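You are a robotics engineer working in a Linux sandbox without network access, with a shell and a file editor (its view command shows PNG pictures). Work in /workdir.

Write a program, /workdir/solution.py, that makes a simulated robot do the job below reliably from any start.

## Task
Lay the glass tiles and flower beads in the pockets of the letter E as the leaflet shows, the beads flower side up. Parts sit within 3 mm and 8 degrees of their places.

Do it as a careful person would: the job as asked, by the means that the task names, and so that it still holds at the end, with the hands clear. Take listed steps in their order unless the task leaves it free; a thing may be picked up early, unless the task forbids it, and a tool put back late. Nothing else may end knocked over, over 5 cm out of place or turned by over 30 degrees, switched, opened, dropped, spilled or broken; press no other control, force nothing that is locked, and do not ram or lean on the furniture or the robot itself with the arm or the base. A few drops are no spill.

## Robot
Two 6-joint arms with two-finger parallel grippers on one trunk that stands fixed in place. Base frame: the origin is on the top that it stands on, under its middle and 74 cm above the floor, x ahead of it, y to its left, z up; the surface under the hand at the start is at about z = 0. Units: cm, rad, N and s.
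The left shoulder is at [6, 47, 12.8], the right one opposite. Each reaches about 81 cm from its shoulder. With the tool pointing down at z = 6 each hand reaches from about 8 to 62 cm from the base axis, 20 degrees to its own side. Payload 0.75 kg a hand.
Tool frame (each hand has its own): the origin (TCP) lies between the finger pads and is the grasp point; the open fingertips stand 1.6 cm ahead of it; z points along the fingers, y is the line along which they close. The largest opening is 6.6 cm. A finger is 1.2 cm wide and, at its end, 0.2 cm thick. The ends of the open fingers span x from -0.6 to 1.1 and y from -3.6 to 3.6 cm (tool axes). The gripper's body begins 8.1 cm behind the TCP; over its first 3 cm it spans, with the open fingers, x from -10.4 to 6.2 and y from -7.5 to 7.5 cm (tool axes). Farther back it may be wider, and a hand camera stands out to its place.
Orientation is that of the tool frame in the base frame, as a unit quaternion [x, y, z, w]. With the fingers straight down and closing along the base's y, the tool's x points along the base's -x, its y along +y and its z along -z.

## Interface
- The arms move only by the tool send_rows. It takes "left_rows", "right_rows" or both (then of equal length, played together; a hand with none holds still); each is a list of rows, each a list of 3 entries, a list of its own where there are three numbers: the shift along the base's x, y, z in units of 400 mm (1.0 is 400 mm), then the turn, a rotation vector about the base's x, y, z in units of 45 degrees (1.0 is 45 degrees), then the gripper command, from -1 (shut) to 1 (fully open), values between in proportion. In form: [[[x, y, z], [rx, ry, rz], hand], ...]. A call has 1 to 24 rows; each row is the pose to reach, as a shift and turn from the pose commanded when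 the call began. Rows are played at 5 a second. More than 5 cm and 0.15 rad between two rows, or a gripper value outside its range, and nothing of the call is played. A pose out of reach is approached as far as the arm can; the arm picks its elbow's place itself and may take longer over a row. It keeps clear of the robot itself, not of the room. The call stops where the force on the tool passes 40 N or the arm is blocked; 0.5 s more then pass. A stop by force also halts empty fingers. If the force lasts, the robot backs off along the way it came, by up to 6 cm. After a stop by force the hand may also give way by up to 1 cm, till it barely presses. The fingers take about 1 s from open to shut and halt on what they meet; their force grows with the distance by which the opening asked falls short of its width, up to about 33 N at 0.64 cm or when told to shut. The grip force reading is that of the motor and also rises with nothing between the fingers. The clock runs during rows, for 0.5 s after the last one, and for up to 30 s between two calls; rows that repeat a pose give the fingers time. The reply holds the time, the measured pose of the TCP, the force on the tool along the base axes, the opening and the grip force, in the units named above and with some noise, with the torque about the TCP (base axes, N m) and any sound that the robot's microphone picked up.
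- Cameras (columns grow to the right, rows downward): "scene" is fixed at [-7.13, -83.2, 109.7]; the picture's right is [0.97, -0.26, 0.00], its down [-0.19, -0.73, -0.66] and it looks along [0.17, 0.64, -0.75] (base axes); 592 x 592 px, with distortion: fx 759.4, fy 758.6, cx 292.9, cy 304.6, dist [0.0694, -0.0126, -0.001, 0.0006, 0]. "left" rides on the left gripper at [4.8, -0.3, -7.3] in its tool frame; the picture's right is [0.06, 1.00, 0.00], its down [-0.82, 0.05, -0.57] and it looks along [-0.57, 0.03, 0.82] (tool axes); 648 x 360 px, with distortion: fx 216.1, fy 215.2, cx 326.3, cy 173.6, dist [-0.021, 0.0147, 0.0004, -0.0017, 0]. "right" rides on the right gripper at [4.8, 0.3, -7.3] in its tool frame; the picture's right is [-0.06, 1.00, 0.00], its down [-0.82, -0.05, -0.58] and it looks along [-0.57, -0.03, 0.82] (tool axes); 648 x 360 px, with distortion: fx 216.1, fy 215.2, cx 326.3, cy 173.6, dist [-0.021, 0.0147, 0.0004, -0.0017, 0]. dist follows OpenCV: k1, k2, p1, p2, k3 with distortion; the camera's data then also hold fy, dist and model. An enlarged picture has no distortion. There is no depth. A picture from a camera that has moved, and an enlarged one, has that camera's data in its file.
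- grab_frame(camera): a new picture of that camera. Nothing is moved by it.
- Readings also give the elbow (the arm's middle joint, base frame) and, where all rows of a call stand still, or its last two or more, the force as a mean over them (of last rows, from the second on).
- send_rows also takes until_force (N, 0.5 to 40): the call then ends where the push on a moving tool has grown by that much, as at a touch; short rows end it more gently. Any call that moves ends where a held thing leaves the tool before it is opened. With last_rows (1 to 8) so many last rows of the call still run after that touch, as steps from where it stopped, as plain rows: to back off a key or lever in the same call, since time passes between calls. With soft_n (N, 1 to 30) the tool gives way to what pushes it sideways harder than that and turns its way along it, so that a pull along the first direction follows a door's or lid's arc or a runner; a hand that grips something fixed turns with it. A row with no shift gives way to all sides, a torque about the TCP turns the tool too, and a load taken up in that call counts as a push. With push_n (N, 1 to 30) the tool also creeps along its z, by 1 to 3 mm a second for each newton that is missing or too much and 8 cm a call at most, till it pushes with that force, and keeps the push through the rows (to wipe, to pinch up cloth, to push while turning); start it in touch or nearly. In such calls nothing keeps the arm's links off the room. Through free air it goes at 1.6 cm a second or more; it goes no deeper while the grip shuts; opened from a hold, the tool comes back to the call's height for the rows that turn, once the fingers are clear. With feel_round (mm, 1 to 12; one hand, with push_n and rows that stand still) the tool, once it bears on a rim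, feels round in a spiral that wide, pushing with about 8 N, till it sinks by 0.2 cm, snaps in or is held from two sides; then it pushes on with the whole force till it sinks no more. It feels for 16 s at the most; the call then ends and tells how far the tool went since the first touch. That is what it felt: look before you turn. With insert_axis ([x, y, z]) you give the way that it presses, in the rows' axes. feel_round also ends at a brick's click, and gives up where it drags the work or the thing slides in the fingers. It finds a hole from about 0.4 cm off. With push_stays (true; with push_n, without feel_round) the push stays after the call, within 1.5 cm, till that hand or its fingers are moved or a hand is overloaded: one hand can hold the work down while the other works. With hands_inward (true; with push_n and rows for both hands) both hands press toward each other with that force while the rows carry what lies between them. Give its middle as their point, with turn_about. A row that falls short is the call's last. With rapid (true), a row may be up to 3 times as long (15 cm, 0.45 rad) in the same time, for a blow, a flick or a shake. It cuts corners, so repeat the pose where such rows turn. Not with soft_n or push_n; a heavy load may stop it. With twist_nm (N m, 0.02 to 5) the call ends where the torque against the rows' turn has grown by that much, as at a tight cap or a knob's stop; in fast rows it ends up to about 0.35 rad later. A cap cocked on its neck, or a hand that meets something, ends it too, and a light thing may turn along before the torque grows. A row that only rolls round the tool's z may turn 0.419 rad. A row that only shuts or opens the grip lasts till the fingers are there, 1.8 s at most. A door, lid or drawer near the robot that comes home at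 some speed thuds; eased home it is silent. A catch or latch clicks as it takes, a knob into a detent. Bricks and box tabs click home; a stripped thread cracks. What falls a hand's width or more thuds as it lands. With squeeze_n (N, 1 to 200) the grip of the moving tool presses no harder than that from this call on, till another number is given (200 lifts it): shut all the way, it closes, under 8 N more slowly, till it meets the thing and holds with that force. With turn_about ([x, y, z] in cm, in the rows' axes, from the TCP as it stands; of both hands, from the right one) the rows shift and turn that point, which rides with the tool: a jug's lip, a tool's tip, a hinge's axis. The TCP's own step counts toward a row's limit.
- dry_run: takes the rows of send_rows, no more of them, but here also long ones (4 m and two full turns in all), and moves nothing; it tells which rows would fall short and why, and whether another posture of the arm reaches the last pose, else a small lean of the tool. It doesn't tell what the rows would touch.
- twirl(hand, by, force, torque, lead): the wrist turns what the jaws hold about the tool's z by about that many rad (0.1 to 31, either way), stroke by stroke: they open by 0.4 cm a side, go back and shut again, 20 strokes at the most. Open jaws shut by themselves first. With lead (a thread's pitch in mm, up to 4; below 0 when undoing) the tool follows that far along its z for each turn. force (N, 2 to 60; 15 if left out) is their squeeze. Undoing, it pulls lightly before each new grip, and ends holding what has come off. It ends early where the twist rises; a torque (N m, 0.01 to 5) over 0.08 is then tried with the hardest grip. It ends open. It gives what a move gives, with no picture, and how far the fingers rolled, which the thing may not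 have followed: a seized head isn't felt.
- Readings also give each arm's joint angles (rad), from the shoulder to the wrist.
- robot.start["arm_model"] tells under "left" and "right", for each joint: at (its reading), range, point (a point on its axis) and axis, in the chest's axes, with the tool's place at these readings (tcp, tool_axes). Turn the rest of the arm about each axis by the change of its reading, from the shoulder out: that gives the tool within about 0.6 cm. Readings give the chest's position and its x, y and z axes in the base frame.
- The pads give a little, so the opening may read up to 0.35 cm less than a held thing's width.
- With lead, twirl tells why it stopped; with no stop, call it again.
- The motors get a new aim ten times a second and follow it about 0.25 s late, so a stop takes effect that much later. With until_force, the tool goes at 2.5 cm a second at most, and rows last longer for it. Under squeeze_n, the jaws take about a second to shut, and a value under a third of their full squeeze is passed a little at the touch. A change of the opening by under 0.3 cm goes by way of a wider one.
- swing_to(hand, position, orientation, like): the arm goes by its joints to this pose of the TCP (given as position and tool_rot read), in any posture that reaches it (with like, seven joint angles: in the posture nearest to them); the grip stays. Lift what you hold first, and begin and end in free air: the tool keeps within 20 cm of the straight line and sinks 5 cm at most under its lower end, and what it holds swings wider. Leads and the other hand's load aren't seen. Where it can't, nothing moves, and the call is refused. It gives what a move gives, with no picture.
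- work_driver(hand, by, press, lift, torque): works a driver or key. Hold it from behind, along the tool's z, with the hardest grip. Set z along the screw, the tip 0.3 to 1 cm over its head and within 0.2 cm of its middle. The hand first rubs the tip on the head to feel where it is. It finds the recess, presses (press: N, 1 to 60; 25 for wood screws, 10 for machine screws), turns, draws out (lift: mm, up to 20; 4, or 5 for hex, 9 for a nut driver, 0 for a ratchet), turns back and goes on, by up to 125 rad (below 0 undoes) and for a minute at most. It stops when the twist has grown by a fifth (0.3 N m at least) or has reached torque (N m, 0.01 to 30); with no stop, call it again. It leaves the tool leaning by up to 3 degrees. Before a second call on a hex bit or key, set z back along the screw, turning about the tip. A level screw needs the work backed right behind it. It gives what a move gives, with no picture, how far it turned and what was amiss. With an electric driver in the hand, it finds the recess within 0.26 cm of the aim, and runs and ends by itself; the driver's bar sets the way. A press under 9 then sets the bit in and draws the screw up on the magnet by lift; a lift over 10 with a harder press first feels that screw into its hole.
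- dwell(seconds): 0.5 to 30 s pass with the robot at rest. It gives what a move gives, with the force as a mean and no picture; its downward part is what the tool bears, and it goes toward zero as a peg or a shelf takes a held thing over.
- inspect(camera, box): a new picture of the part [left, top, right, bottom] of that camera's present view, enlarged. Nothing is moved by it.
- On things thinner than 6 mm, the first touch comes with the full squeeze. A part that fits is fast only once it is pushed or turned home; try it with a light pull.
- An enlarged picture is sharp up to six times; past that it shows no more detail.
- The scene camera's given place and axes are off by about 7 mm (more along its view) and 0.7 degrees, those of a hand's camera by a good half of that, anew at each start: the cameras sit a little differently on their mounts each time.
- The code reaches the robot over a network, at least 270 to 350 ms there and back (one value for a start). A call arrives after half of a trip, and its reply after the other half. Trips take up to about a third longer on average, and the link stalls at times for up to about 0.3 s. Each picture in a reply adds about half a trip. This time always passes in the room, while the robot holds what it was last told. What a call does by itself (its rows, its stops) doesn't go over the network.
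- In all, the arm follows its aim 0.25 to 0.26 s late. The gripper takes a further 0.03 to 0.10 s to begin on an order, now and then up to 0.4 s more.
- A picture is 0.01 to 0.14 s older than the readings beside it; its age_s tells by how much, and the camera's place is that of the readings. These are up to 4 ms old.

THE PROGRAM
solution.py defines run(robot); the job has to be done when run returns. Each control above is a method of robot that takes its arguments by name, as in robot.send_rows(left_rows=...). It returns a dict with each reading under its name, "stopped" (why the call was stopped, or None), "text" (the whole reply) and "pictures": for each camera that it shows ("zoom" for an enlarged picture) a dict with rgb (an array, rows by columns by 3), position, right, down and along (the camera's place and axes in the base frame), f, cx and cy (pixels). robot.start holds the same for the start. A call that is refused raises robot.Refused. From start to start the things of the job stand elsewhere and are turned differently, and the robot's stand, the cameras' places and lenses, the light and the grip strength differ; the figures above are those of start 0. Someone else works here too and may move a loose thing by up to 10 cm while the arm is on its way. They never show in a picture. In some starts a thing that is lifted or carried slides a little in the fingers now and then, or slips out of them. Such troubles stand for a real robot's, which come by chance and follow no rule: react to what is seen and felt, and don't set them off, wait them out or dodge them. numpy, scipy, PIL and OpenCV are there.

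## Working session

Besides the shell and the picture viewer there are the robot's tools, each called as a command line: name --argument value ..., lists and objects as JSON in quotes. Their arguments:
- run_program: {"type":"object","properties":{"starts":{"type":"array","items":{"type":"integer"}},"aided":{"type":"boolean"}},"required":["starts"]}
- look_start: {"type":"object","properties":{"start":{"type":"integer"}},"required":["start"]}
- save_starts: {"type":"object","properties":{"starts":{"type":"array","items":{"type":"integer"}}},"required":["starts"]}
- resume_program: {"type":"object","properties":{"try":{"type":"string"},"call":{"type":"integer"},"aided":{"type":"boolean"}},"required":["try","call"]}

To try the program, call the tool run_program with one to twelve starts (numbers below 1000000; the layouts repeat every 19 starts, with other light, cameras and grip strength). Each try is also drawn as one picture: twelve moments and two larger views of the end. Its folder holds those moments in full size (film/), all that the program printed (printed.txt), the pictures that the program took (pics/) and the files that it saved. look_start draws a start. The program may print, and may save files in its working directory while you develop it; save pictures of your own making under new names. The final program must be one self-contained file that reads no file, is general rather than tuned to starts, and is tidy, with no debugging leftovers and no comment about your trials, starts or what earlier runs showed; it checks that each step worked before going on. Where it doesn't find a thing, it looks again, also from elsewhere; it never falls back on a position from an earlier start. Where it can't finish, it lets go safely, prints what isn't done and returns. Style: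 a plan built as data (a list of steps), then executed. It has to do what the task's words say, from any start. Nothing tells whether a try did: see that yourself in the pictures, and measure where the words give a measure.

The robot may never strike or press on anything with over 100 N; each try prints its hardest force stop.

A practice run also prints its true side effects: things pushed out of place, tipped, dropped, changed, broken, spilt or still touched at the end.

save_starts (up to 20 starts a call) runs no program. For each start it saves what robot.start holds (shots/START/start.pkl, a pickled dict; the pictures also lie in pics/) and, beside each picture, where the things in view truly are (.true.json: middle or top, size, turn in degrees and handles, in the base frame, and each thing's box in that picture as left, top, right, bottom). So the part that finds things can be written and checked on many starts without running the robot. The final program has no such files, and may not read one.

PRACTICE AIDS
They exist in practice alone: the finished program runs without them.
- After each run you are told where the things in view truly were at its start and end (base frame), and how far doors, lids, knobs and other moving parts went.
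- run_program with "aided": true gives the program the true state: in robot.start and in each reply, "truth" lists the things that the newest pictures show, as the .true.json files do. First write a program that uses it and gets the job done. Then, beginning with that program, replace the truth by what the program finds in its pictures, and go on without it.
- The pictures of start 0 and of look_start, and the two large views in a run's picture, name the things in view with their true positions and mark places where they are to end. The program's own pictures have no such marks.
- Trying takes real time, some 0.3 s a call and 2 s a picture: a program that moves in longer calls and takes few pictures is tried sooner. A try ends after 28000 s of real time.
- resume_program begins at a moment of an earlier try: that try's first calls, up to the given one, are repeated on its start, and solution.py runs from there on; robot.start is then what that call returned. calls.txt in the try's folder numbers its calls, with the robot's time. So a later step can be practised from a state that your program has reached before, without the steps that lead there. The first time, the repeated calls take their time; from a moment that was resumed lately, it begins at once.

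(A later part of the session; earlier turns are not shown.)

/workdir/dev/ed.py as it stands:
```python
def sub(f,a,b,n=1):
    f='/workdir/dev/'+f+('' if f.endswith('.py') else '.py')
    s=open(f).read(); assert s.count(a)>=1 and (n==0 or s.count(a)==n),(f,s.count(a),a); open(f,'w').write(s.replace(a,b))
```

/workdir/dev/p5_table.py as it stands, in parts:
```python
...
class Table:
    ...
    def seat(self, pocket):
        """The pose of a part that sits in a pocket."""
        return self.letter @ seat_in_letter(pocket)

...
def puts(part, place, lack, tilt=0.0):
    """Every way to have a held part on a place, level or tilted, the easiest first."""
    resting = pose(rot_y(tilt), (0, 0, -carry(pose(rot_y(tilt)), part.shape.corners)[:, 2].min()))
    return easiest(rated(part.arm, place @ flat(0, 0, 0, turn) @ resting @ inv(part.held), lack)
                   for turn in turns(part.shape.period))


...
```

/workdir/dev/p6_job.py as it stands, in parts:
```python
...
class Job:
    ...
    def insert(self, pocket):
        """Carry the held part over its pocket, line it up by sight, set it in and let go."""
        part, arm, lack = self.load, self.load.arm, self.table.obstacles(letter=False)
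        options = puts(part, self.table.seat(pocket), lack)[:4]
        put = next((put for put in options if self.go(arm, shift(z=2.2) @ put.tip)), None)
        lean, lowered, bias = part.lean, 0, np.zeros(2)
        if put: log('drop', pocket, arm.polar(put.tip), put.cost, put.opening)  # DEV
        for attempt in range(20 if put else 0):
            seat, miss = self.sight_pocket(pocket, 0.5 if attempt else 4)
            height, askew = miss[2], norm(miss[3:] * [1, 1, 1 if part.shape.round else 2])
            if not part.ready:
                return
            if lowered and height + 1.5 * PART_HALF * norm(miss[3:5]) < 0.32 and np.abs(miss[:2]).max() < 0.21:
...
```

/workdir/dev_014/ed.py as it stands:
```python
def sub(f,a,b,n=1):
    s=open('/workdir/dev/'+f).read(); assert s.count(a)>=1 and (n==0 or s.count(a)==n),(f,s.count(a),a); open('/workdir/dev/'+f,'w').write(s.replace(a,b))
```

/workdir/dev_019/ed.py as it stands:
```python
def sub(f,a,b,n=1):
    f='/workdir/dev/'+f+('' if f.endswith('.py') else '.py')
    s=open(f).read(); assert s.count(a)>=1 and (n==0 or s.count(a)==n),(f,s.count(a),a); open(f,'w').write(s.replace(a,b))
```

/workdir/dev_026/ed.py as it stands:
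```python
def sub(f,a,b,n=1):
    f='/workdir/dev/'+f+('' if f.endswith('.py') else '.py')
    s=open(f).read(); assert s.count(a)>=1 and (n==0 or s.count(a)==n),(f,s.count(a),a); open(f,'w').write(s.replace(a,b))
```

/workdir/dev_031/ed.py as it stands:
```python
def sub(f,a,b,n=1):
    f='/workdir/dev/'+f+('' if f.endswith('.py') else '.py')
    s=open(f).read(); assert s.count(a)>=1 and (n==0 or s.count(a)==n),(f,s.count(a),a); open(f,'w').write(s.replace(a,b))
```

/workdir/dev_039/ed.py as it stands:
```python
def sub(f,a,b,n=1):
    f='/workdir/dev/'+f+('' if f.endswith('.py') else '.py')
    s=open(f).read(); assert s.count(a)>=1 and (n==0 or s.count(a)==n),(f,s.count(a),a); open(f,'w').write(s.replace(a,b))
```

```bash
cd /workdir && grep -l "does not go into its pocket" runs/0{37,38,39,40,41,42}_*/log.txt | while read f; do echo $f; grep -B2 "does not go into its pocket" $f | cut -c1-150; done; grep -c "" /dev/null; cat swings.py; python3 swings.py 037 038 039 040 041 042 | tail -50
```

```text
runs/040_start400009/log.txt
 171.1 p45   MISS [ 1.09  0.26  8.95 -0.48  0.68  0.91] [6.5, -6.2, 2.2]
 173.0 p45    step [-0.16 -1.68 -0.25]  touch
 173.0 p45 TROUBLE the part does not go into its pocket 
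--
 324.5 p84   MISS [ 1.19 -1.24 13.64 -0.5   1.04 -0.67] [-6.9, -9.1, -0.6]
 326.4 p84    step [-0.58 -0.33 -1.21]  
 326.4 p84 TROUBLE the part does not go into its pocket 
runs/042_start400009/log.txt
 220.0 p41   held 2.10 0.97 0.88 [-0.12  0.03 -0.32 -0.09  0.12  0.21]
 220.0 p41   grip height [-1.4   0.03 -6.22 -0.05 21.28  0.23]
 220.0 p41 TROUBLE the part does not go into its pocket 
--
 253.0 p46   held 2.10 0.98 0.92 [ 0.07  0.04 -0.57 -0.   -0.12 -0.05]
 253.0 p46   grip height [-2.48  0.04 -7.03 -0.01 21.11 -0.05]
 253.0 p46 TROUBLE the part does not go into its pocket 
0
import sys,glob,re,numpy as np
num=lambda s:[float(x) for x in re.findall(r'-?\d+\.?\d*',s)]
for d in sorted(sum([glob.glob(f'/workdir/runs/{a}*') for a in sys.argv[1:]],[])):
    L=open(d+'/log.txt').read().splitlines(); first=False; col=''
    for l in L:
        t=l.split()
        if len(t)>4 and t[2]=='pick': col=t[3]+' '+t[4]
        if '  shut ' in l: shut=num(l.split('shut')[1]); first=True
        if '  held ' in l:
            h=num(l.split('held')[1])
            if abs(h[7])>3 or np.linalg.norm(h[3:6])>1.5 or h[1]<0.55 or (first and abs(shut[5])>25):
                print(d.split('/')[-1],t[1],col,'first' if first else 'later','lean %.0f x %.1f z %.1f'%(shut[5],shut[1],shut[3]),h)
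            first=False
041_start500011 p18 left green later lean 11 x -0.8 z -6.4 [2.07, 1.0, 0.93, 0.03, -0.03, -2.83, -0.13, 0.11, -0.23]
041_start500011 p46 left green first lean 0 x -0.2 z -5.3 [2.07, 0.86, 0.8, 0.77, 0.18, 1.72, -0.11, -0.38, -0.27]
041_start500011 p81 left yellow later lean -0 x -1.8 z -5.8 [2.07, 0.97, 0.92, 0.19, 0.03, -2.51, 0.04, -1.38, 0.32]
041_start500012 p162 left red first lean 11 x -0.9 z -5.9 [2.01, 0.91, 0.8, 0.5, 0.14, 1.8, -0.38, 0.37, 0.33]
041_start500013 p144 right red first lean -22 x 3.5 z -6.3 [1.96, 0.94, 0.85, 2.07, -0.31, -0.04, 0.27, 1.91, 2.47]
041_start500013 p153 left red first lean 12 x -0.7 z -6.1 [1.98, 0.88, 0.82, 1.41, 0.06, 0.79, 0.2, -0.28, -0.01]
041_start500014 p60 right green first lean 31 x -3.4 z -5.6 [2.09, 0.99, 0.9, -0.56, -0.1, -3.18, -0.22, 0.07, -0.02]
041_start500015 p94 right yellow later lean 0 x -1.1 z -5.7 [2.07, 0.97, 0.88, 0.29, -0.03, -2.86, -0.04, -1.81, 0.1]
041_start500025 p28 left green first lean 31 x -3.7 z -6.2 [2.09, 0.99, 0.91, -0.42, 0.07, -0.22, -0.27, 0.18, -0.04]
041_start500031 p28 left green first lean 31 x -6.5 z -5.8 [2.09, 0.98, 0.93, -0.09, 0.12, -0.07, 0.2, 0.02, -0.24]
041_start500031 p145 left red first lean 11 x -0.6 z -6.1 [1.99, 0.91, 0.82, 0.85, 0.2, 1.97, 0.31, -0.38, 0.22]
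041_start500044 p25 left green first lean 32 x -5.6 z -6.8 [2.08, 0.96, 0.86, -0.42, 0.05, 0.42, -0.51, 0.26, 0.13]
041_start500044 p186 right white first lean 11 x -2.5 z -6.7 [2.19, 0.94, 0.76, 0.23, -0.09, -2.1, 0.09, -1.11, -0.05]
041_start500063 p25 left green first lean 32 x -3.6 z -6.1 [2.1, 0.97, 0.94, -7.07, -0.0, 1.46, 0.01, 24.96, 0.08]
041_start500063 p32 right green first lean 31 x -4.8 z -7.0 [2.1, 0.98, 0.89, 0.41, -0.05, 0.8, -0.06, -0.04, -0.63]
041_start500063 p49 right green later lean 12 x -2.2 z -5.9 [2.1, 0.81, 0.75, 0.0, -0.01, -2.07, 0.03, -2.57, -0.47]
042_start400009 p29 right green first lean 31 x -2.5 z -8.0 [2.1, 0.97, 0.93, -9.53, -0.0, -0.03, -0.05, 26.0, 0.02]
042_start400009 p35 left green first lean 31 x -4.2 z -6.1 [2.1, 0.93, 0.93, -8.7, -0.0, -0.28, -0.05, 24.94, 0.54]
042_start500003 p44 right green first lean -32 x 4.0 z -5.7 [2.11, 1.0, 0.96, 0.7, -0.04, 0.54, -0.03, -0.59, 0.07]
042_start500003 p59 right green first lean -33 x 3.4 z -5.8 [2.11, 1.0, 0.97, 0.34, -0.05, -0.68, -0.0, -0.96, -0.13]
042_start500003 p178 left white first lean -32 x 4.4 z -6.7 [2.11, 0.8, 0.73, 0.35, 0.05, 0.49, -0.05, -0.12, 0.35]
042_start500007 p17 right green later lean -0 x 0.1 z -6.3 [2.11, 0.88, 0.82, 0.08, -0.01, -3.34, -0.01, 0.17, -0.11]
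042_start500007 p25 left green first lean -32 x 4.1 z -5.9 [2.14, 1.0, 0.97, 0.17, 0.04, 0.3, 0.14, -0.43, -0.01]
042_start500007 p37 left green later lean -0 x 0.4 z -5.8 [2.11, 0.83, 0.76, 0.03, 0.01, -3.24, 0.07, 0.1, 0.0]
042_start500007 p71 left green first lean -1 x 0.2 z -5.5 [2.11, 0.84, 0.77, -1.62, 0.03, -0.1, 0.13, 0.17, 0.22]
042_start500007 p147 right red later lean 22 x -2.3 z -6.1 [1.98, 0.91, 0.83, -0.55, -0.0, 0.03, 0.03, 5.4, -0.06]
042_start500007 p172 left white first lean 11 x -0.8 z -6.1 [2.11, 0.92, 0.79, -1.27, 0.05, -1.84, 0.23, 0.09, 0.17]
042_start500010 p147 left red later lean 21 x -3.9 z -6.5 [1.95, 0.84, 0.75, -0.45, -0.02, 0.15, -0.09, 4.17, 0.1]
042_start500010 p168 left white first lean 11 x -1.0 z -6.5 [2.11, 0.95, 0.84, 0.16, -0.02, 1.74, -0.1, 0.28, 0.45]
042_start500016 p17 left green first lean 32 x -3.9 z -5.9 [2.07, 0.97, 0.92, -0.6, 0.12, 0.15, 0.1, 0.04, 0.41]
042_start500016 p19 left green later lean 32 x -3.9 z -5.9 [2.07, 1.0, 0.94, -6.23, -0.0, -1.39, 0.06, 25.78, 0.4]
042_start500016 p21 left green later lean 32 x -3.9 z -5.9 [2.07, 0.97, 0.9, -1.5, 0.0, -0.27, -0.02, 0.36, -0.0]
042_start500017 p67 left green first lean -33 x 4.8 z -6.4 [2.08, 1.0, 0.97, -0.07, 0.06, 0.68, -0.12, -0.81, 0.34]
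042_start500030 p28 left green later lean 12 x -1.3 z -6.4 [2.08, 0.98, 0.88, 0.07, -0.01, -1.65, -0.03, -0.22, -0.03]
042_start500033 p40 right green first lean 32 x -3.3 z -6.9 [2.08, 1.0, 0.94, -7.64, 0.0, -2.34, -0.09, 26.15, -0.38]
042_start500033 p42 right green later lean 32 x -3.3 z -6.9 [2.08, 0.97, 0.84, -1.71, 0.0, -2.56, -0.15, 14.72, -0.35]
042_start500044 p26 left green first lean 31 x -4.2 z -5.0 [2.08, 0.94, 0.85, -0.33, 0.03, -0.25, -0.65, 0.19, -0.11]
042_start500044 p37 right green first lean 11 x -1.7 z -6.5 [2.08, 0.88, 0.81, -1.47, -0.13, -0.32, 0.33, 0.73, -0.07]
042_start500044 p50 right green later lean -0 x 1.2 z -5.7 [2.08, 0.82, 0.79, -0.25, -0.04, -3.78, -0.12, 1.95, 0.08]
042_start500050 p32 left green first lean 31 x -3.9 z -6.4 [2.07, 0.99, 0.91, -0.8, 0.07, 0.31, -0.04, 0.33, -0.84]
042_start500050 p44 right green later lean 22 x -1.9 z -6.1 [2.07, 0.97, 0.89, 0.16, -0.0, -2.68, -0.03, 0.22, -0.12]
042_start500050 p77 left yellow later lean -1 x -1.7 z -4.9 [2.11, 0.99, 0.91, 0.61, 0.01, -2.18, 0.03, -3.41, -0.08]
042_start500050 p86 left yellow first lean 31 x -4.6 z -6.9 [2.07, 0.94, 0.87, -0.78, 0.06, 0.06, -0.26, 0.33, -0.4]
042_start500050 p196 left white later lean 0 x -1.6 z -5.8 [2.11, 0.97, 0.87, 0.38, 0.01, -3.23, -0.06, -3.12, 0.22]
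042_start500082 p26 left green first lean 31 x -4.3 z -5.3 [2.09, 0.96, 0.85, -0.89, 0.08, -0.48, -0.64, 0.34, -0.36]
042_start500082 p40 right green first lean 11 x -1.6 z -6.9 [2.09, 0.97, 0.89, 2.26, -0.08, 2.18, -0.06, 0.01, 0.03]
042_start500082 p82 right yellow first lean 31 x -5.3 z -5.7 [2.09, 0.94, 0.89, -0.9, -0.09, -0.45, -0.02, 0.33, -0.09]
042_start500101 p29 left green first lean 31 x -4.4 z -6.5 [2.07, 0.96, 0.9, -0.76, 0.09, -0.12, -0.5, 0.34, -0.45]
042_start500101 p44 right green first lean 11 x -1.0 z -5.6 [2.07, 0.95, 0.85, -0.05, 0.02, -1.77, -0.03, 0.04, -0.53]
042_start500101 p158 left white later lean 12 x -0.6 z -6.1 [2.07, 0.96, 0.81, -0.17, -0.02, -2.55, -0.12, 1.54, 0.04]
```

```bash
cd /workdir && cp -r dev dev_042 && python3 - <<'E'
exec(open('dev/ed.py').read())
sub('p6_job',"""        options = puts(part, self.table.seat(pocket), lack)[:4]
""","""        options = (put for tilt in (0, -0.04, 0.04) for put in puts(part, self.table.seat(pocket), lack, tilt)[:4])
""")
E
python3 build.py && cat runs/042_start400009/calls.txt | sed -n 1,5p; grep -n " 21[89]\.\| 220\." runs/042_start400009/calls.txt | head
```

```text
1941 lines
1 0.2 s inspect
2 4.6 s send_rows
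3 7.7 s send_rows
4 8.1 s inspect
5 10.2 s dry_run
139:139 218.3 s send_rows
140:140 220.0 s send_rows
141:141 220.4 s inspect
```

run_program --starts '[400009,600003,600022,600041,600005,600007,600009,600011,600013,600015,600017,600019]'

```text
start 400009: the program ran to its end; ended at 893 s after 668 calls; force stops 0; side effects: none; picture: runs/043_start400009/film.png
truly, at the start (base frame, cm): pocketed ee letter middle [40.6, 0.4, 1.3], turned -81.0 degrees; glass tile middle [23.3, -1.8, 0.6], turned -124.0 degrees; glass tile middle [9.3, 8.6, 0.6], turned 140.0 degrees; flower bead middle [17.7, -1.6, 0.6], turned 78.0 degrees; glass tile middle [30.3, 36.0, 0.6], turned 47.0 degrees; glass tile middle [19.6, 21.7, 0.6], turned -19.0 degrees; flower bead middle [47.5, 27.1, 0.6], turned 114.0 degrees; glass tile middle [15.9, 31.3, 0.6], turned -146.0 degrees; glass tile middle [43.6, -36.7, 0.6], turned 75.0 degrees; flower bead middle [32.0, -12.9, 1.0], turned 147.0 degrees; glass tile middle [46.5, -19.6, 0.6], turned 1.0 degrees; glass tile middle [36.9, -13.4, 1.0], turned -9.0 degrees; glass tile middle [18.6, -17.6, 0.6], turned 115.0 degrees; glass tile middle [16.0, -30.4, 0.6], turned -77.0 degrees; glass tile middle [11.0, -26.2, 0.6], turned -42.0 degrees; flower bead middle [31.4, -31.0, 0.6], turned -95.0 degrees
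truly, at the end (base frame, cm): pocketed ee letter middle [41.4, 0.8, 1.3], turned -80.0 degrees; glass tile middle [49.5, 6.7, 2.7], turned -171.0 degrees; glass tile middle [50.0, 3.8, 2.7], turned -171.0 degrees; glass tile middle [50.5, 0.9, 2.7], turned -170.0 degrees; flower bead middle [51.0, -2.2, 2.7], turned 55.0 degrees; glass tile middle [46.5, 6.2, 2.7], turned 100.0 degrees; glass tile middle [43.5, 5.7, 2.7], turned 10.0 degrees; flower bead middle [40.6, 5.2, 2.7], turned 145.0 degrees; glass tile middle [34.8, 4.3, 2.7], turned -80.0 degrees; glass tile middle [32.9, -2.1, 2.7], turned -170.0 degrees; flower bead middle [42.1, -3.7, 2.7], turned -171.0 degrees; glass tile middle [37.7, 4.6, 2.7], turned 100.0 degrees; glass tile middle [41.1, 2.2, 2.7], turned 10.0 degrees; glass tile middle [31.9, 3.6, 2.7], turned 10.0 degrees; glass tile middle [32.4, 0.8, 2.7], turned -170.0 degrees; glass tile middle [41.7, -0.8, 2.7], turned -80.0 degrees

start 600003: the program ran to its end; ended at 710 s after 594 calls; force stops 0; side effects: none; picture: runs/043_start600003/film.png
truly, at the start (base frame, cm): pocketed ee letter middle [40.6, 0.4, 1.3], turned -81.0 degrees; glass tile middle [23.3, -1.8, 0.6], turned -124.0 degrees; glass tile middle [9.3, 8.6, 0.6], turned 140.0 degrees; glass tile middle [50.1, -14.5, 0.6], turned 130.0 degrees; flower bead middle [17.7, -1.6, 0.6], turned 78.0 degrees; glass tile middle [30.3, 36.0, 0.6], turned 47.0 degrees; glass tile middle [19.6, 21.7, 0.6], turned -19.0 degrees; flower bead middle [47.5, 27.1, 0.6], turned 114.0 degrees; glass tile middle [15.9, 31.3, 0.6], turned -146.0 degrees; glass tile middle [43.6, -36.7, 0.6], turned 75.0 degrees; flower bead middle [32.0, -12.9, 1.0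], turned 147.0 degrees; glass tile middle [46.5, -19.6, 0.6], turned 1.0 degrees; glass tile middle [36.9, -13.4, 1.0], turned -9.0 degrees; glass tile middle [18.6, -17.6, 0.6], turned 115.0 degrees; glass tile middle [16.0, -30.4, 0.6], turned -77.0 degrees; glass tile middle [11.0, -26.2, 0.6], turned -42.0 degrees
truly, at the end (base frame, cm): pocketed ee letter middle [40.0, 0.4, 1.3], turned -81.0 degrees; glass tile middle [48.1, 6.3, 2.7], turned -171.0 degrees; glass tile middle [48.6, 3.3, 2.7], turned -170.0 degrees; glass tile middle [40.2, -1.2, 2.7], turned 99.0 degrees; flower bead middle [49.6, -2.7, 2.7], turned 54.0 degrees; glass tile middle [45.3, 5.7, 2.7], turned 99.0 degrees; glass tile middle [42.2, 5.3, 2.7], turned -81.0 degrees; flower bead middle [39.4, 4.9, 2.7], turned 145.0 degrees; glass tile middle [33.3, 3.9, 2.7], turned -81.0 degrees; glass tile middle [30.4, 3.3, 2.7], turned -171.0 degrees; flower bead middle [40.7, -4.1, 2.7], turned -171.0 degrees; glass tile middle [36.3, 4.3, 2.7], turned 99.0 degrees; glass tile middle [39.7, 1.8, 2.7], turned 10.0 degrees; glass tile middle [49.1, 0.4, 2.7], turned 99.0 degrees; glass tile middle [31.0, 0.5, 2.7], turned -171.0 degrees; glass tile middle [31.4, -2.5, 2.7], turned 9.0 degrees

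start 600022: the program ran to its end; ended at 701 s after 551 calls; force stops 0; side effects: none; picture: runs/043_start600022/film.png
truly, at the start (base frame, cm): pocketed ee letter middle [40.6, 0.4, 1.3], turned -81.0 degrees; glass tile middle [23.3, -1.8, 0.6], turned -124.0 degrees; glass tile middle [9.3, 8.6, 0.6], turned 140.0 degrees; glass tile middle [50.1, -14.5, 0.6], turned 130.0 degrees; flower bead middle [17.7, -1.6, 0.6], turned 78.0 degrees; glass tile middle [30.3, 36.0, 0.6], turned 47.0 degrees; glass tile middle [19.6, 21.7, 0.6], turned -19.0 degrees; flower bead middle [47.5, 27.1, 0.6], turned 114.0 degrees; glass tile middle [15.9, 31.3, 0.6], turned -146.0 degrees; glass tile middle [43.6, -36.7, 0.6], turned 75.0 degrees; flower bead middle [32.0, -12.9, 1.0], turned 147.0 degrees; glass tile middle [46.5, -19.6, 0.6], turned 1.0 degrees; glass tile middle [36.9, -13.4, 1.0], turned -9.0 degrees; glass tile middle [18.6, -17.6, 0.6], turned 115.0 degrees; glass tile middle [16.0, -30.4, 0.6], turned -77.0 degrees; glass tile middle [11.0, -26.2, 0.6], turned -42.0 degrees
truly, at the end (base frame, cm): pocketed ee letter middle [41.1, 0.6, 1.3], turned -84.0 degrees; glass tile middle [49.6, 6.1, 2.7], turned -175.0 degrees; glass tile middle [43.6, 5.5, 2.7], turned -174.0 degrees; glass tile middle [41.2, -0.9, 2.7], turned 96.0 degrees; flower bead middle [50.5, -2.9, 2.7], turned 52.0 degrees; glass tile middle [46.7, 5.7, 2.7], turned 97.0 degrees; glass tile middle [49.9, 3.1, 2.7], turned 6.0 degrees; flower bead middle [40.6, 5.1, 2.7], turned 142.0 degrees; glass tile middle [34.7, 4.4, 2.7], turned -83.0 degrees; glass tile middle [31.8, 4.2, 2.7], turned -174.0 degrees; flower bead middle [41.6, -3.9, 2.7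], turned -174.0 degrees; glass tile middle [37.6, 4.8, 2.7], turned 96.0 degrees; glass tile middle [40.9, 2.1, 2.7], turned 6.0 degrees; glass tile middle [50.2, 0.2, 2.7], turned 96.0 degrees; glass tile middle [32.0, 1.1, 2.7], turned -174.0 degrees; glass tile middle [32.4, -1.7, 2.7], turned 6.0 degrees

start 600041: the program ran to its end; ended at 771 s after 626 calls; force stops 0; side effects: none; picture: runs/043_start600041/film.png
truly, at the start (base frame, cm): pocketed ee letter middle [40.6, 0.4, 1.3], turned -81.0 degrees; glass tile middle [23.3, -1.8, 0.6], turned -124.0 degrees; glass tile middle [50.1, -14.5, 0.6], turned 130.0 degrees; flower bead middle [17.7, -1.6, 0.6], turned 78.0 degrees; glass tile middle [30.3, 36.0, 0.6], turned 47.0 degrees; glass tile middle [19.6, 21.7, 0.6], turned -19.0 degrees; flower bead middle [47.5, 27.1, 0.6], turned 114.0 degrees; glass tile middle [43.6, -36.7, 0.6], turned 75.0 degrees; flower bead middle [32.0, -12.9, 1.0], turned 147.0 degrees; glass tile middle [46.5, -19.6, 0.6], turned 1.0 degrees; glass tile middle [36.9, -13.4, 1.0], turned -9.0 degrees; glass tile middle [18.6, -17.6, 0.6], turned 115.0 degrees; glass tile middle [16.0, -30.4, 0.6], turned -77.0 degrees; glass tile middle [11.0, -26.2, 0.6], turned -42.0 degrees; flower bead middle [31.4, -31.0, 0.6], turned -95.0 degrees; spare glass tile middle [33.0, 20.0, 1.0], turned -94.0 degrees
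truly, at the end (base frame, cm): pocketed ee letter middle [41.1, 0.9, 1.3], turned -83.0 degrees; glass tile middle [49.4, 6.4, 2.7], turned -173.0 degrees; glass tile middle [49.8, 3.5, 2.7], turned -173.0 degrees; glass tile middle [31.6, 4.2, 2.7], turned -173.0 degrees; flower bead middle [50.5, -2.5, 2.7], turned 52.0 degrees; glass tile middle [40.9, 2.3, 2.7], turned 7.0 degrees; glass tile middle [43.5, 5.7, 2.7], turned -83.0 degrees; flower bead middle [40.4, 5.4, 2.7], turned 142.0 degrees; glass tile middle [46.5, 6.1, 2.7], turned -83.0 degrees; glass tile middle [41.3, -0.6, 2.7], turned 97.0 degrees; flower bead middle [41.6, -3.5, 2.7], turned -165.0 degrees; glass tile middle [37.5, 4.9, 2.7], turned 97.0 degrees; glass tile middle [34.5, 4.7, 2.7], turned -83.0 degrees; glass tile middle [50.2, 0.6, 2.7], turned -83.0 degrees; glass tile middle [31.9, 1.2, 2.7], turned -173.0 degrees; glass tile middle [32.3, -1.8, 2.7], turned 7.0 degrees

start 600005: the program ran to its end; ended at 701 s after 574 calls; force stops 0; side effects: none; picture: runs/043_start600005/film.png
truly, at the start (base frame, cm): pocketed ee letter middle [30.7, -1.6, 1.3], turned -93.0 degrees; glass tile middle [15.7, 8.4, 0.6], turned 178.0 degrees; glass tile middle [23.8, 37.2, 0.6], turned 87.0 degrees; glass tile middle [39.7, 16.0, 0.6], turned 177.0 degrees; flower bead middle [23.8, 15.0, 1.0], turned 142.0 degrees; glass tile middle [33.1, 36.2, 0.6], turned -65.0 degrees; glass tile middle [19.3, 26.9, 1.0], turned 122.0 degrees; flower bead middle [38.3, 23.9, 0.6], turned 169.0 degrees; glass tile middle [32.5, 16.7, 1.0], turned -47.0 degrees; glass tile middle [30.5, -15.7, 1.0], turned -20.0 degrees; glass tile middle [32.7, -37.1, 0.6], turned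 66.0 degrees; glass tile middle [11.1, -30.2, 0.6], turned 146.0 degrees; glass tile middle [15.2, 0.4, 0.6], turned -57.0 degrees; glass tile middle [42.1, -30.6, 0.6], turned -96.0 degrees; glass tile middle [4.9, -13.3, 0.6], turned 143.0 degrees; flower bead middle [23.6, -14.3, 1.0], turned -24.0 degrees
truly, at the end (base frame, cm): pocketed ee letter middle [30.9, -1.4, 1.3], turned -93.0 degrees; glass tile middle [40.0, 2.7, 2.7], turned 177.0 degrees; glass tile middle [28.2, 3.2, 2.7], turned -3.0 degrees; glass tile middle [21.8, -2.5, 2.7], turned 177.0 degrees; flower bead middle [21.7, -5.5, 2.7], turned 133.0 degrees; glass tile middle [31.1, 0.0, 2.7], turned -93.0 degrees; glass tile middle [22.0, 0.4, 2.7], turned 88.0 degrees; flower bead middle [31.0, 3.1, 2.7], turned 177.0 degrees; glass tile middle [37.1, 2.8, 2.7], turned -3.0 degrees; glass tile middle [30.8, -3.0, 2.7], turned -3.0 degrees; flower bead middle [30.7, -5.9, 2.7], turned 42.0 degrees; glass tile middle [34.0, 2.8, 2.7], turned 177.0 degrees; glass tile middle [25.2, 3.4, 2.7], turned 88.0 degrees; glass tile middle [39.8, -3.4, 2.7], turned -2.0 degrees; glass tile middle [39.9, -0.4, 2.7], turned -3.0 degrees; glass tile middle [22.1, 3.5, 2.7], turned 178.0 degrees

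start 600007: the program ran to its end; ended at 668 s after 517 calls; force stops 0; side effects: none; picture: runs/043_start600007/film.png
truly, at the start (base frame, cm): pocketed ee letter middle [24.6, -10.4, 1.3], turned -90.0 degrees; glass tile middle [9.3, -4.6, 0.6], turned 37.0 degrees; glass tile middle [33.0, 8.4, 1.0], turned 145.0 degrees; glass tile middle [22.0, 26.1, 0.6], turned -146.0 degrees; flower bead middle [36.8, 14.5, 1.0], turned -112.0 degrees; glass tile middle [40.4, 4.1, 0.6], turned 106.0 degrees; glass tile middle [29.0, 25.0, 0.6], turned -87.0 degrees; flower bead middle [14.6, 1.8, 0.6], turned -57.0 degrees; glass tile middle [13.5, 17.2, 0.6], turned 94.0 degrees; glass tile middle [15.2, -36.0, 0.6], turned -39.0 degrees; flower bead middle [40.6, -38.0, 0.6], turned 172.0 degrees; glass tile middle [6.6, -10.4, 0.6], turned -43.0 degrees; glass tile middle [48.1, -32.8, 0.6], turned 49.0 degrees; glass tile middle [22.6, -44.9, 0.6], turned 34.0 degrees; glass tile middle [5.2, -17.5, 0.6], turned -120.0 degrees; glass tile middle [27.4, -28.8, 1.0], turned 153.0 degrees
truly, at the end (base frame, cm): pocketed ee letter middle [24.2, -10.4, 1.3], turned -91.0 degrees; glass tile middle [33.2, -6.2, 2.7], turned 89.0 degrees; glass tile middle [21.2, -5.8, 2.7], turned 179.0 degrees; glass tile middle [15.3, -5.7, 2.7], turned 179.0 degrees; flower bead middle [15.0, -14.7, 2.7], turned -136.0 degrees; glass tile middle [24.1, -8.9, 2.7], turned -1.0 degrees; glass tile middle [27.3, -6.1, 2.7], turned 179.0 degrees; flower bead middle [24.2, -6.0, 2.7], turned -136.0 degrees; glass tile middle [18.2, -5.9, 2.7], turned 179.0 degrees; glass tile middle [24.2, -12.0, 2.7], turned -1.0 degrees; flower bead middle [24.0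, -15.0, 2.7], turned -91.0 degrees; glass tile middle [33.2, -9.1, 2.7], turned -1.0 degrees; glass tile middle [30.2, -6.1, 2.7], turned 89.0 degrees; glass tile middle [33.1, -12.1, 2.7], turned 89.0 degrees; glass tile middle [15.2, -8.8, 2.7], turned -91.0 degrees; glass tile middle [15.1, -11.8, 2.7], turned 179.0 degrees

start 600009: the program ran to its end; ended at 774 s after 598 calls; force stops 0; side effects: none; picture: runs/043_start600009/film.png
truly, at the start (base frame, cm): pocketed ee letter middle [33.0, 11.2, 1.3], turned -85.0 degrees; glass tile middle [32.5, 33.7, 1.0], turned 175.0 degrees; glass tile middle [21.2, 42.6, 0.6], turned 101.0 degrees; glass tile middle [35.1, 23.2, 1.0], turned -128.0 degrees; flower bead middle [32.2, 44.0, 0.6], turned 21.0 degrees; glass tile middle [20.3, 26.4, 1.0], turned -164.0 degrees; glass tile middle [14.3, 30.9, 0.6], turned -35.0 degrees; flower bead middle [43.0, 34.2, 0.6], turned -21.0 degrees; glass tile middle [43.6, 43.3, 0.6], turned 85.0 degrees; glass tile middle [26.1, -26.4, 0.6], turned -83.0 degrees; flower bead middle [45.3, -23.0, 0.6], turned 111.0 degrees; glass tile middle [42.7, -10.0, 0.6], turned -170.0 degrees; glass tile middle [32.8, -4.7, 1.0], turned -151.0 degrees; glass tile middle [6.1, -19.2, 0.6], turned -108.0 degrees; glass tile middle [10.1, -8.7, 0.6], turned -78.0 degrees; glass tile middle [26.3, -21.2, 0.6], turned 1.0 degrees
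truly, at the end (base frame, cm): pocketed ee letter middle [32.5, 10.8, 1.3], turned -84.0 degrees; glass tile middle [23.7, 8.4, 2.7], turned 95.0 degrees; glass tile middle [35.1, 15.5, 2.7], turned 5.0 degrees; glass tile middle [40.9, 16.1, 2.7], turned -174.0 degrees; flower bead middle [41.8, 7.3, 2.7], turned -40.0 degrees; glass tile middle [38.0, 15.8, 2.7], turned -85.0 degrees; glass tile middle [41.3, 13.1, 2.7], turned -84.0 degrees; flower bead middle [31.9, 15.3, 2.7], turned -129.0 degrees; glass tile middle [26.1, 14.6, 2.7], turned 5.0 degrees; glass tile middle [32.6, 9.2, 2.7], turned 6.0 degrees; flower bead middle [33.0, 6.4, 2.7], turned -175.0 degrees; glass tile middle [23.4, 11.3, 2.7], turned -85.0 degrees; glass tile middle [32.2, 12.3, 2.7], turned -174.0 degrees; glass tile middle [41.6, 10.1, 2.7], turned -84.0 degrees; glass tile middle [29.1, 14.9, 2.7], turned -84.0 degrees; glass tile middle [23.1, 14.4, 2.7], turned 6.0 degrees

start 600011: the program ran to its end; ended at 729 s after 590 calls; force stops 0; side effects: none; picture: runs/043_start600011/film.png
truly, at the start (base frame, cm): pocketed ee letter middle [34.0, 11.2, 1.3], turned 96.0 degrees; glass tile middle [25.5, 24.6, 1.0], turned -178.0 degrees; glass tile middle [47.4, 24.7, 0.6], turned -11.0 degrees; glass tile middle [28.1, 37.4, 1.0], turned -13.0 degrees; flower bead middle [37.0, 24.4, 1.0], turned 137.0 degrees; glass tile middle [40.0, 46.2, 0.6], turned -179.0 degrees; glass tile middle [47.1, 41.4, 0.6], turned -3.0 degrees; flower bead middle [34.2, 35.2, 1.0], turned -150.0 degrees; glass tile middle [31.1, 48.3, 0.6], turned -101.0 degrees; glass tile middle [34.6, -21.4, 0.6], turned -68.0 degrees; flower bead middle [45.8, -18.8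, 0.6], turned 93.0 degrees; glass tile middle [46.6, 0.4, 0.6], turned -44.0 degrees; glass tile middle [32.6, 0.8, 0.6], turned -87.0 degrees; glass tile middle [57.1, -12.9, 0.6], turned -108.0 degrees; glass tile middle [17.3, 13.9, 0.6], turned 143.0 degrees; glass tile middle [40.3, -13.4, 1.0], turned 167.0 degrees
truly, at the end (base frame, cm): pocketed ee letter middle [34.7, 11.0, 1.3], turned 95.0 degrees; glass tile middle [43.5, 13.4, 2.7], turned -175.0 degrees; glass tile middle [38.0, 6.8, 2.7], turned 5.0 degrees; glass tile middle [44.0, 7.4, 2.7], turned -85.0 degrees; flower bead middle [25.3, 14.7, 2.7], turned 95.0 degrees; glass tile middle [29.2, 6.0, 2.7], turned -175.0 degrees; glass tile middle [43.8, 10.4, 2.7], turned 6.0 degrees; flower bead middle [34.3, 15.6, 2.7], turned 140.0 degrees; glass tile middle [41.0, 7.1, 2.7], turned -84.0 degrees; glass tile middle [34.6, 12.5, 2.7], turned -175.0 degrees; flower bead middle [35.0, 6.6, 2.7], turned 50.0 degrees; glass tile middle [25.8, 8.7, 2.7], turned 5.0 degrees; glass tile middle [34.8, 9.5, 2.7], turned -85.0 degrees; glass tile middle [25.6, 11.7, 2.7], turned -85.0 degrees; glass tile middle [32.2, 6.2, 2.7], turned 95.0 degrees; glass tile middle [26.1, 5.7, 2.7], turned -175.0 degrees

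start 600013: the program ran to its end; ended at 698 s after 531 calls; force stops 0; side effects: none; picture: runs/043_start600013/film.png
truly, at the start (base frame, cm): pocketed ee letter middle [35.7, 0.7, 1.3], turned -87.0 degrees; glass tile middle [11.0, 5.2, 0.6], turned 80.0 degrees; glass tile middle [16.0, 27.9, 0.6], turned 100.0 degrees; glass tile middle [27.8, 19.0, 1.0], turned 73.0 degrees; flower bead middle [30.8, 14.1, 1.0], turned 144.0 degrees; glass tile middle [44.4, 20.2, 0.6], turned -23.0 degrees; glass tile middle [13.7, 15.7, 0.6], turned 84.0 degrees; flower bead middle [36.0, 34.6, 0.6], turned 7.0 degrees; glass tile middle [46.1, 34.0, 0.6], turned -145.0 degrees; glass tile middle [40.9, -18.8, 1.0], turned 174.0 degrees; flower bead middle [21.1, -7.2, 0.6], turned 165.0 degrees; glass tile middle [25.0, -32.9, 0.6], turned 52.0 degrees; glass tile middle [10.8, -14.6, 0.6], turned 65.0 degrees; glass tile middle [28.3, -16.2, 1.0], turned 133.0 degrees; glass tile middle [50.9, -17.6, 0.6], turned -1.0 degrees; glass tile middle [19.8, -19.8, 0.6], turned 77.0 degrees
truly, at the end (base frame, cm): pocketed ee letter middle [36.0, 0.1, 1.3], turned -86.0 degrees; glass tile middle [44.6, 5.2, 2.7], turned 94.0 degrees; glass tile middle [38.7, 4.9, 2.7], turned 94.0 degrees; glass tile middle [26.8, 4.0, 2.7], turned 4.0 degrees; flower bead middle [27.4, -4.9, 2.7], turned 94.0 degrees; glass tile middle [41.7, 5.0, 2.7], turned 4.0 degrees; glass tile middle [44.9, 2.3, 2.7], turned 94.0 degrees; flower bead middle [35.7, 4.7, 2.7], turned 49.0 degrees; glass tile middle [29.7, 4.3, 2.7], turned 4.0 degrees; glass tile middle [45.1, -0.8, 2.7], turned -85.0 degrees; flower bead middle [36.3, -4.4, 2.7], turned -176.0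 degrees; glass tile middle [27.0, 1.1, 2.7], turned 94.0 degrees; glass tile middle [36.0, 1.6, 2.7], turned 94.0 degrees; glass tile middle [27.2, -1.9, 2.7], turned -176.0 degrees; glass tile middle [32.8, 4.5, 2.7], turned 94.0 degrees; glass tile middle [36.1, -1.4, 2.7], turned 94.0 degrees

start 600015: the program ran to its end; ended at 694 s after 561 calls; force stops 0; side effects: none; picture: runs/043_start600015/film.png
truly, at the start (base frame, cm): pocketed ee letter middle [30.0, -10.0, 1.3], turned -90.0 degrees; glass tile middle [25.3, 17.4, 1.0], turned 90.0 degrees; glass tile middle [42.9, -0.1, 0.6], turned 164.0 degrees; glass tile middle [11.7, 20.4, 0.6], turned -136.0 degrees; flower bead middle [11.2, -2.3, 0.6], turned -160.0 degrees; glass tile middle [11.4, -8.5, 0.6], turned -179.0 degrees; glass tile middle [44.1, 24.5, 0.6], turned -37.0 degrees; flower bead middle [32.0, 3.0, 1.0], turned -141.0 degrees; glass tile middle [43.0, 5.5, 0.6], turned 52.0 degrees; glass tile middle [13.2, -15.9, 0.6], turned -173.0 degrees; flower bead middle [34.5, -26.2, 1.0], turned -171.0 degrees; glass tile middle [27.6, -43.9, 0.6], turned 162.0 degrees; glass tile middle [44.3, -17.8, 0.6], turned -100.0 degrees; glass tile middle [13.3, -27.0, 0.6], turned 36.0 degrees; glass tile middle [8.2, -35.9, 0.6], turned 150.0 degrees; glass tile middle [24.8, -19.2, 0.6], turned 2.0 degrees
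truly, at the end (base frame, cm): pocketed ee letter middle [30.5, -9.9, 1.3], turned -90.0 degrees; glass tile middle [21.5, -5.4, 2.7], turned 91.0 degrees; glass tile middle [39.4, -8.4, 2.7], turned -180.0 degrees; glass tile middle [21.5, -11.5, 2.7], turned -180.0 degrees; flower bead middle [21.5, -14.5, 2.7], turned -135.0 degrees; glass tile middle [30.5, -8.5, 2.7], turned -180.0 degrees; glass tile middle [33.4, -5.3, 2.7], turned -90.0 degrees; flower bead middle [30.5, -14.5, 2.7], turned -90.0 degrees; glass tile middle [24.4, -5.4, 2.7], turned -180.0 degrees; glass tile middle [39.5, -11.4, 2.7], turned 90.0 degrees; flower bead middle [30.4, -5.5, 2.7], turned 135.0 degrees; glass tile middle [21.5, -8.5, 2.7], turned -90.0 degrees; glass tile middle [36.5, -5.3, 2.7], turned 90.0 degrees; glass tile middle [39.4, -5.4, 2.7], turned 90.0 degrees; glass tile middle [27.6, -5.4, 2.7], turned 90.0 degrees; glass tile middle [30.6, -11.3, 2.7], turned 0.0 degrees

start 600017: the program ran to its end; ended at 760 s after 574 calls; force stops 0; side effects: none; picture: runs/043_start600017/film.png
truly, at the start (base frame, cm): pocketed ee letter middle [24.1, -0.9, 1.3], turned -87.0 degrees; glass tile middle [2.3, 11.9, 0.6], turned 89.0 degrees; glass tile middle [32.4, 33.6, 0.6], turned -17.0 degrees; flower bead middle [3.8, 19.8, 0.6], turned 24.0 degrees; glass tile middle [34.0, 22.4, 0.6], turned -126.0 degrees; glass tile middle [19.5, 27.0, 1.0], turned 16.0 degrees; flower bead middle [7.9, 33.1, 0.6], turned 40.0 degrees; glass tile middle [6.4, 7.9, 0.6], turned -165.0 degrees; glass tile middle [4.4, -23.7, 0.6], turned 74.0 degrees; flower bead middle [-4.8, -7.2, 0.6], turned -117.0 degrees; glass tile middle [28.9, -15.1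, 0.6], turned -73.0 degrees; glass tile middle [20.7, -34.6, 0.6], turned -130.0 degrees; glass tile middle [12.0, 13.1, 1.0], turned 144.0 degrees; glass tile middle [33.2, -21.9, 0.6], turned -9.0 degrees; flower bead middle [31.2, 11.1, 0.6], turned -15.0 degrees; leaflet middle [49.1, 8.7, 13.3], turned -87.0 degrees
truly, at the end (base frame, cm): pocketed ee letter middle [24.2, -0.6, 1.3], turned -87.0 degrees; glass tile middle [15.3, -2.6, 2.7], turned 3.0 degrees; glass tile middle [27.0, 4.0, 2.7], turned -177.0 degrees; glass tile middle [24.3, -2.2, 2.7], turned 3.0 degrees; flower bead middle [15.4, -5.5, 2.7], turned 48.0 degrees; glass tile middle [29.9, 4.2, 2.7], turned 3.0 degrees; glass tile middle [33.1, 1.3, 2.7], turned 3.0 degrees; flower bead middle [24.0, 3.8, 2.7], turned 137.0 degrees; glass tile middle [24.1, 0.8, 2.7], turned -87.0 degrees; glass tile middle [33.3, -1.6, 2.7], turned 93.0 degrees; flower bead middle [24.4, -5.1, 2.7], turned 137.0 degrees; glass tile middle [15.1, 0.5, 2.7], turned 3.0 degrees; glass tile middle [18.0, 3.6, 2.7], turned -178.0 degrees; glass tile middle [33.0, 4.2, 2.7], turned -177.0 degrees; glass tile middle [20.9, 3.7, 2.7], turned 92.0 degrees; glass tile middle [14.9, 3.4, 2.7], turned 3.0 degrees

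start 600019: the program ran to its end; ended at 689 s after 549 calls; force stops 0; side effects: none; picture: runs/043_start600019/film.png
truly, at the start (base frame, cm): pocketed ee letter middle [38.2, 11.2, 1.3], turned -90.0 degrees; glass tile middle [35.4, 49.2, 0.6], turned 130.0 degrees; glass tile middle [39.3, -4.5, 1.0], turned 64.0 degrees; flower bead middle [26.4, 27.4, 1.0], turned 66.0 degrees; glass tile middle [18.6, 40.2, 0.6], turned 106.0 degrees; glass tile middle [42.7, 36.5, 1.0], turned -5.0 degrees; flower bead middle [18.6, 29.9, 0.6], turned -31.0 degrees; glass tile middle [52.0, 1.1, 0.6], turned 113.0 degrees; glass tile middle [17.7, -6.1, 0.6], turned -151.0 degrees; flower bead middle [12.4, -9.9, 0.6], turned -7.0 degrees; glass tile middle [12.3, 12.5, 0.6], turned -21.0 degrees; glass tile middle [28.1, -5.3, 1.0], turned 60.0 degrees; glass tile middle [25.5, -25.3, 0.6], turned 22.0 degrees; glass tile middle [33.7, -3.1, 1.0], turned -83.0 degrees; glass tile middle [35.1, -23.5, 0.6], turned -56.0 degrees; flower bead middle [49.7, -19.0, 0.6], turned 143.0 degrees
truly, at the end (base frame, cm): pocketed ee letter middle [38.2, 11.1, 1.3], turned -90.0 degrees; glass tile middle [47.1, 9.7, 2.7], turned 90.0 degrees; glass tile middle [47.2, 12.5, 2.7], turned 0.0 degrees; glass tile middle [29.1, 9.6, 2.7], turned 90.0 degrees; flower bead middle [47.1, 6.7, 2.7], turned 0.0 degrees; glass tile middle [32.2, 15.5, 2.7], turned 90.0 degrees; glass tile middle [35.2, 15.6, 2.7], turned -90.0 degrees; flower bead middle [38.1, 15.6, 2.7], turned 45.0 degrees; glass tile middle [44.2, 15.6, 2.7], turned 180.0 degrees; glass tile middle [47.2, 15.6, 2.7], turned -90.0 degrees; flower bead middle [38.1, 6.6, 2.7], turned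 0.0 degrees; glass tile middle [29.3, 12.5, 2.7], turned 0.0 degrees; glass tile middle [38.2, 12.6, 2.7], turned 0.0 degrees; glass tile middle [29.1, 15.6, 2.7], turned -90.0 degrees; glass tile middle [41.2, 15.5, 2.7], turned 0.0 degrees; glass tile middle [38.3, 9.5, 2.7], turned -180.0 degrees
```

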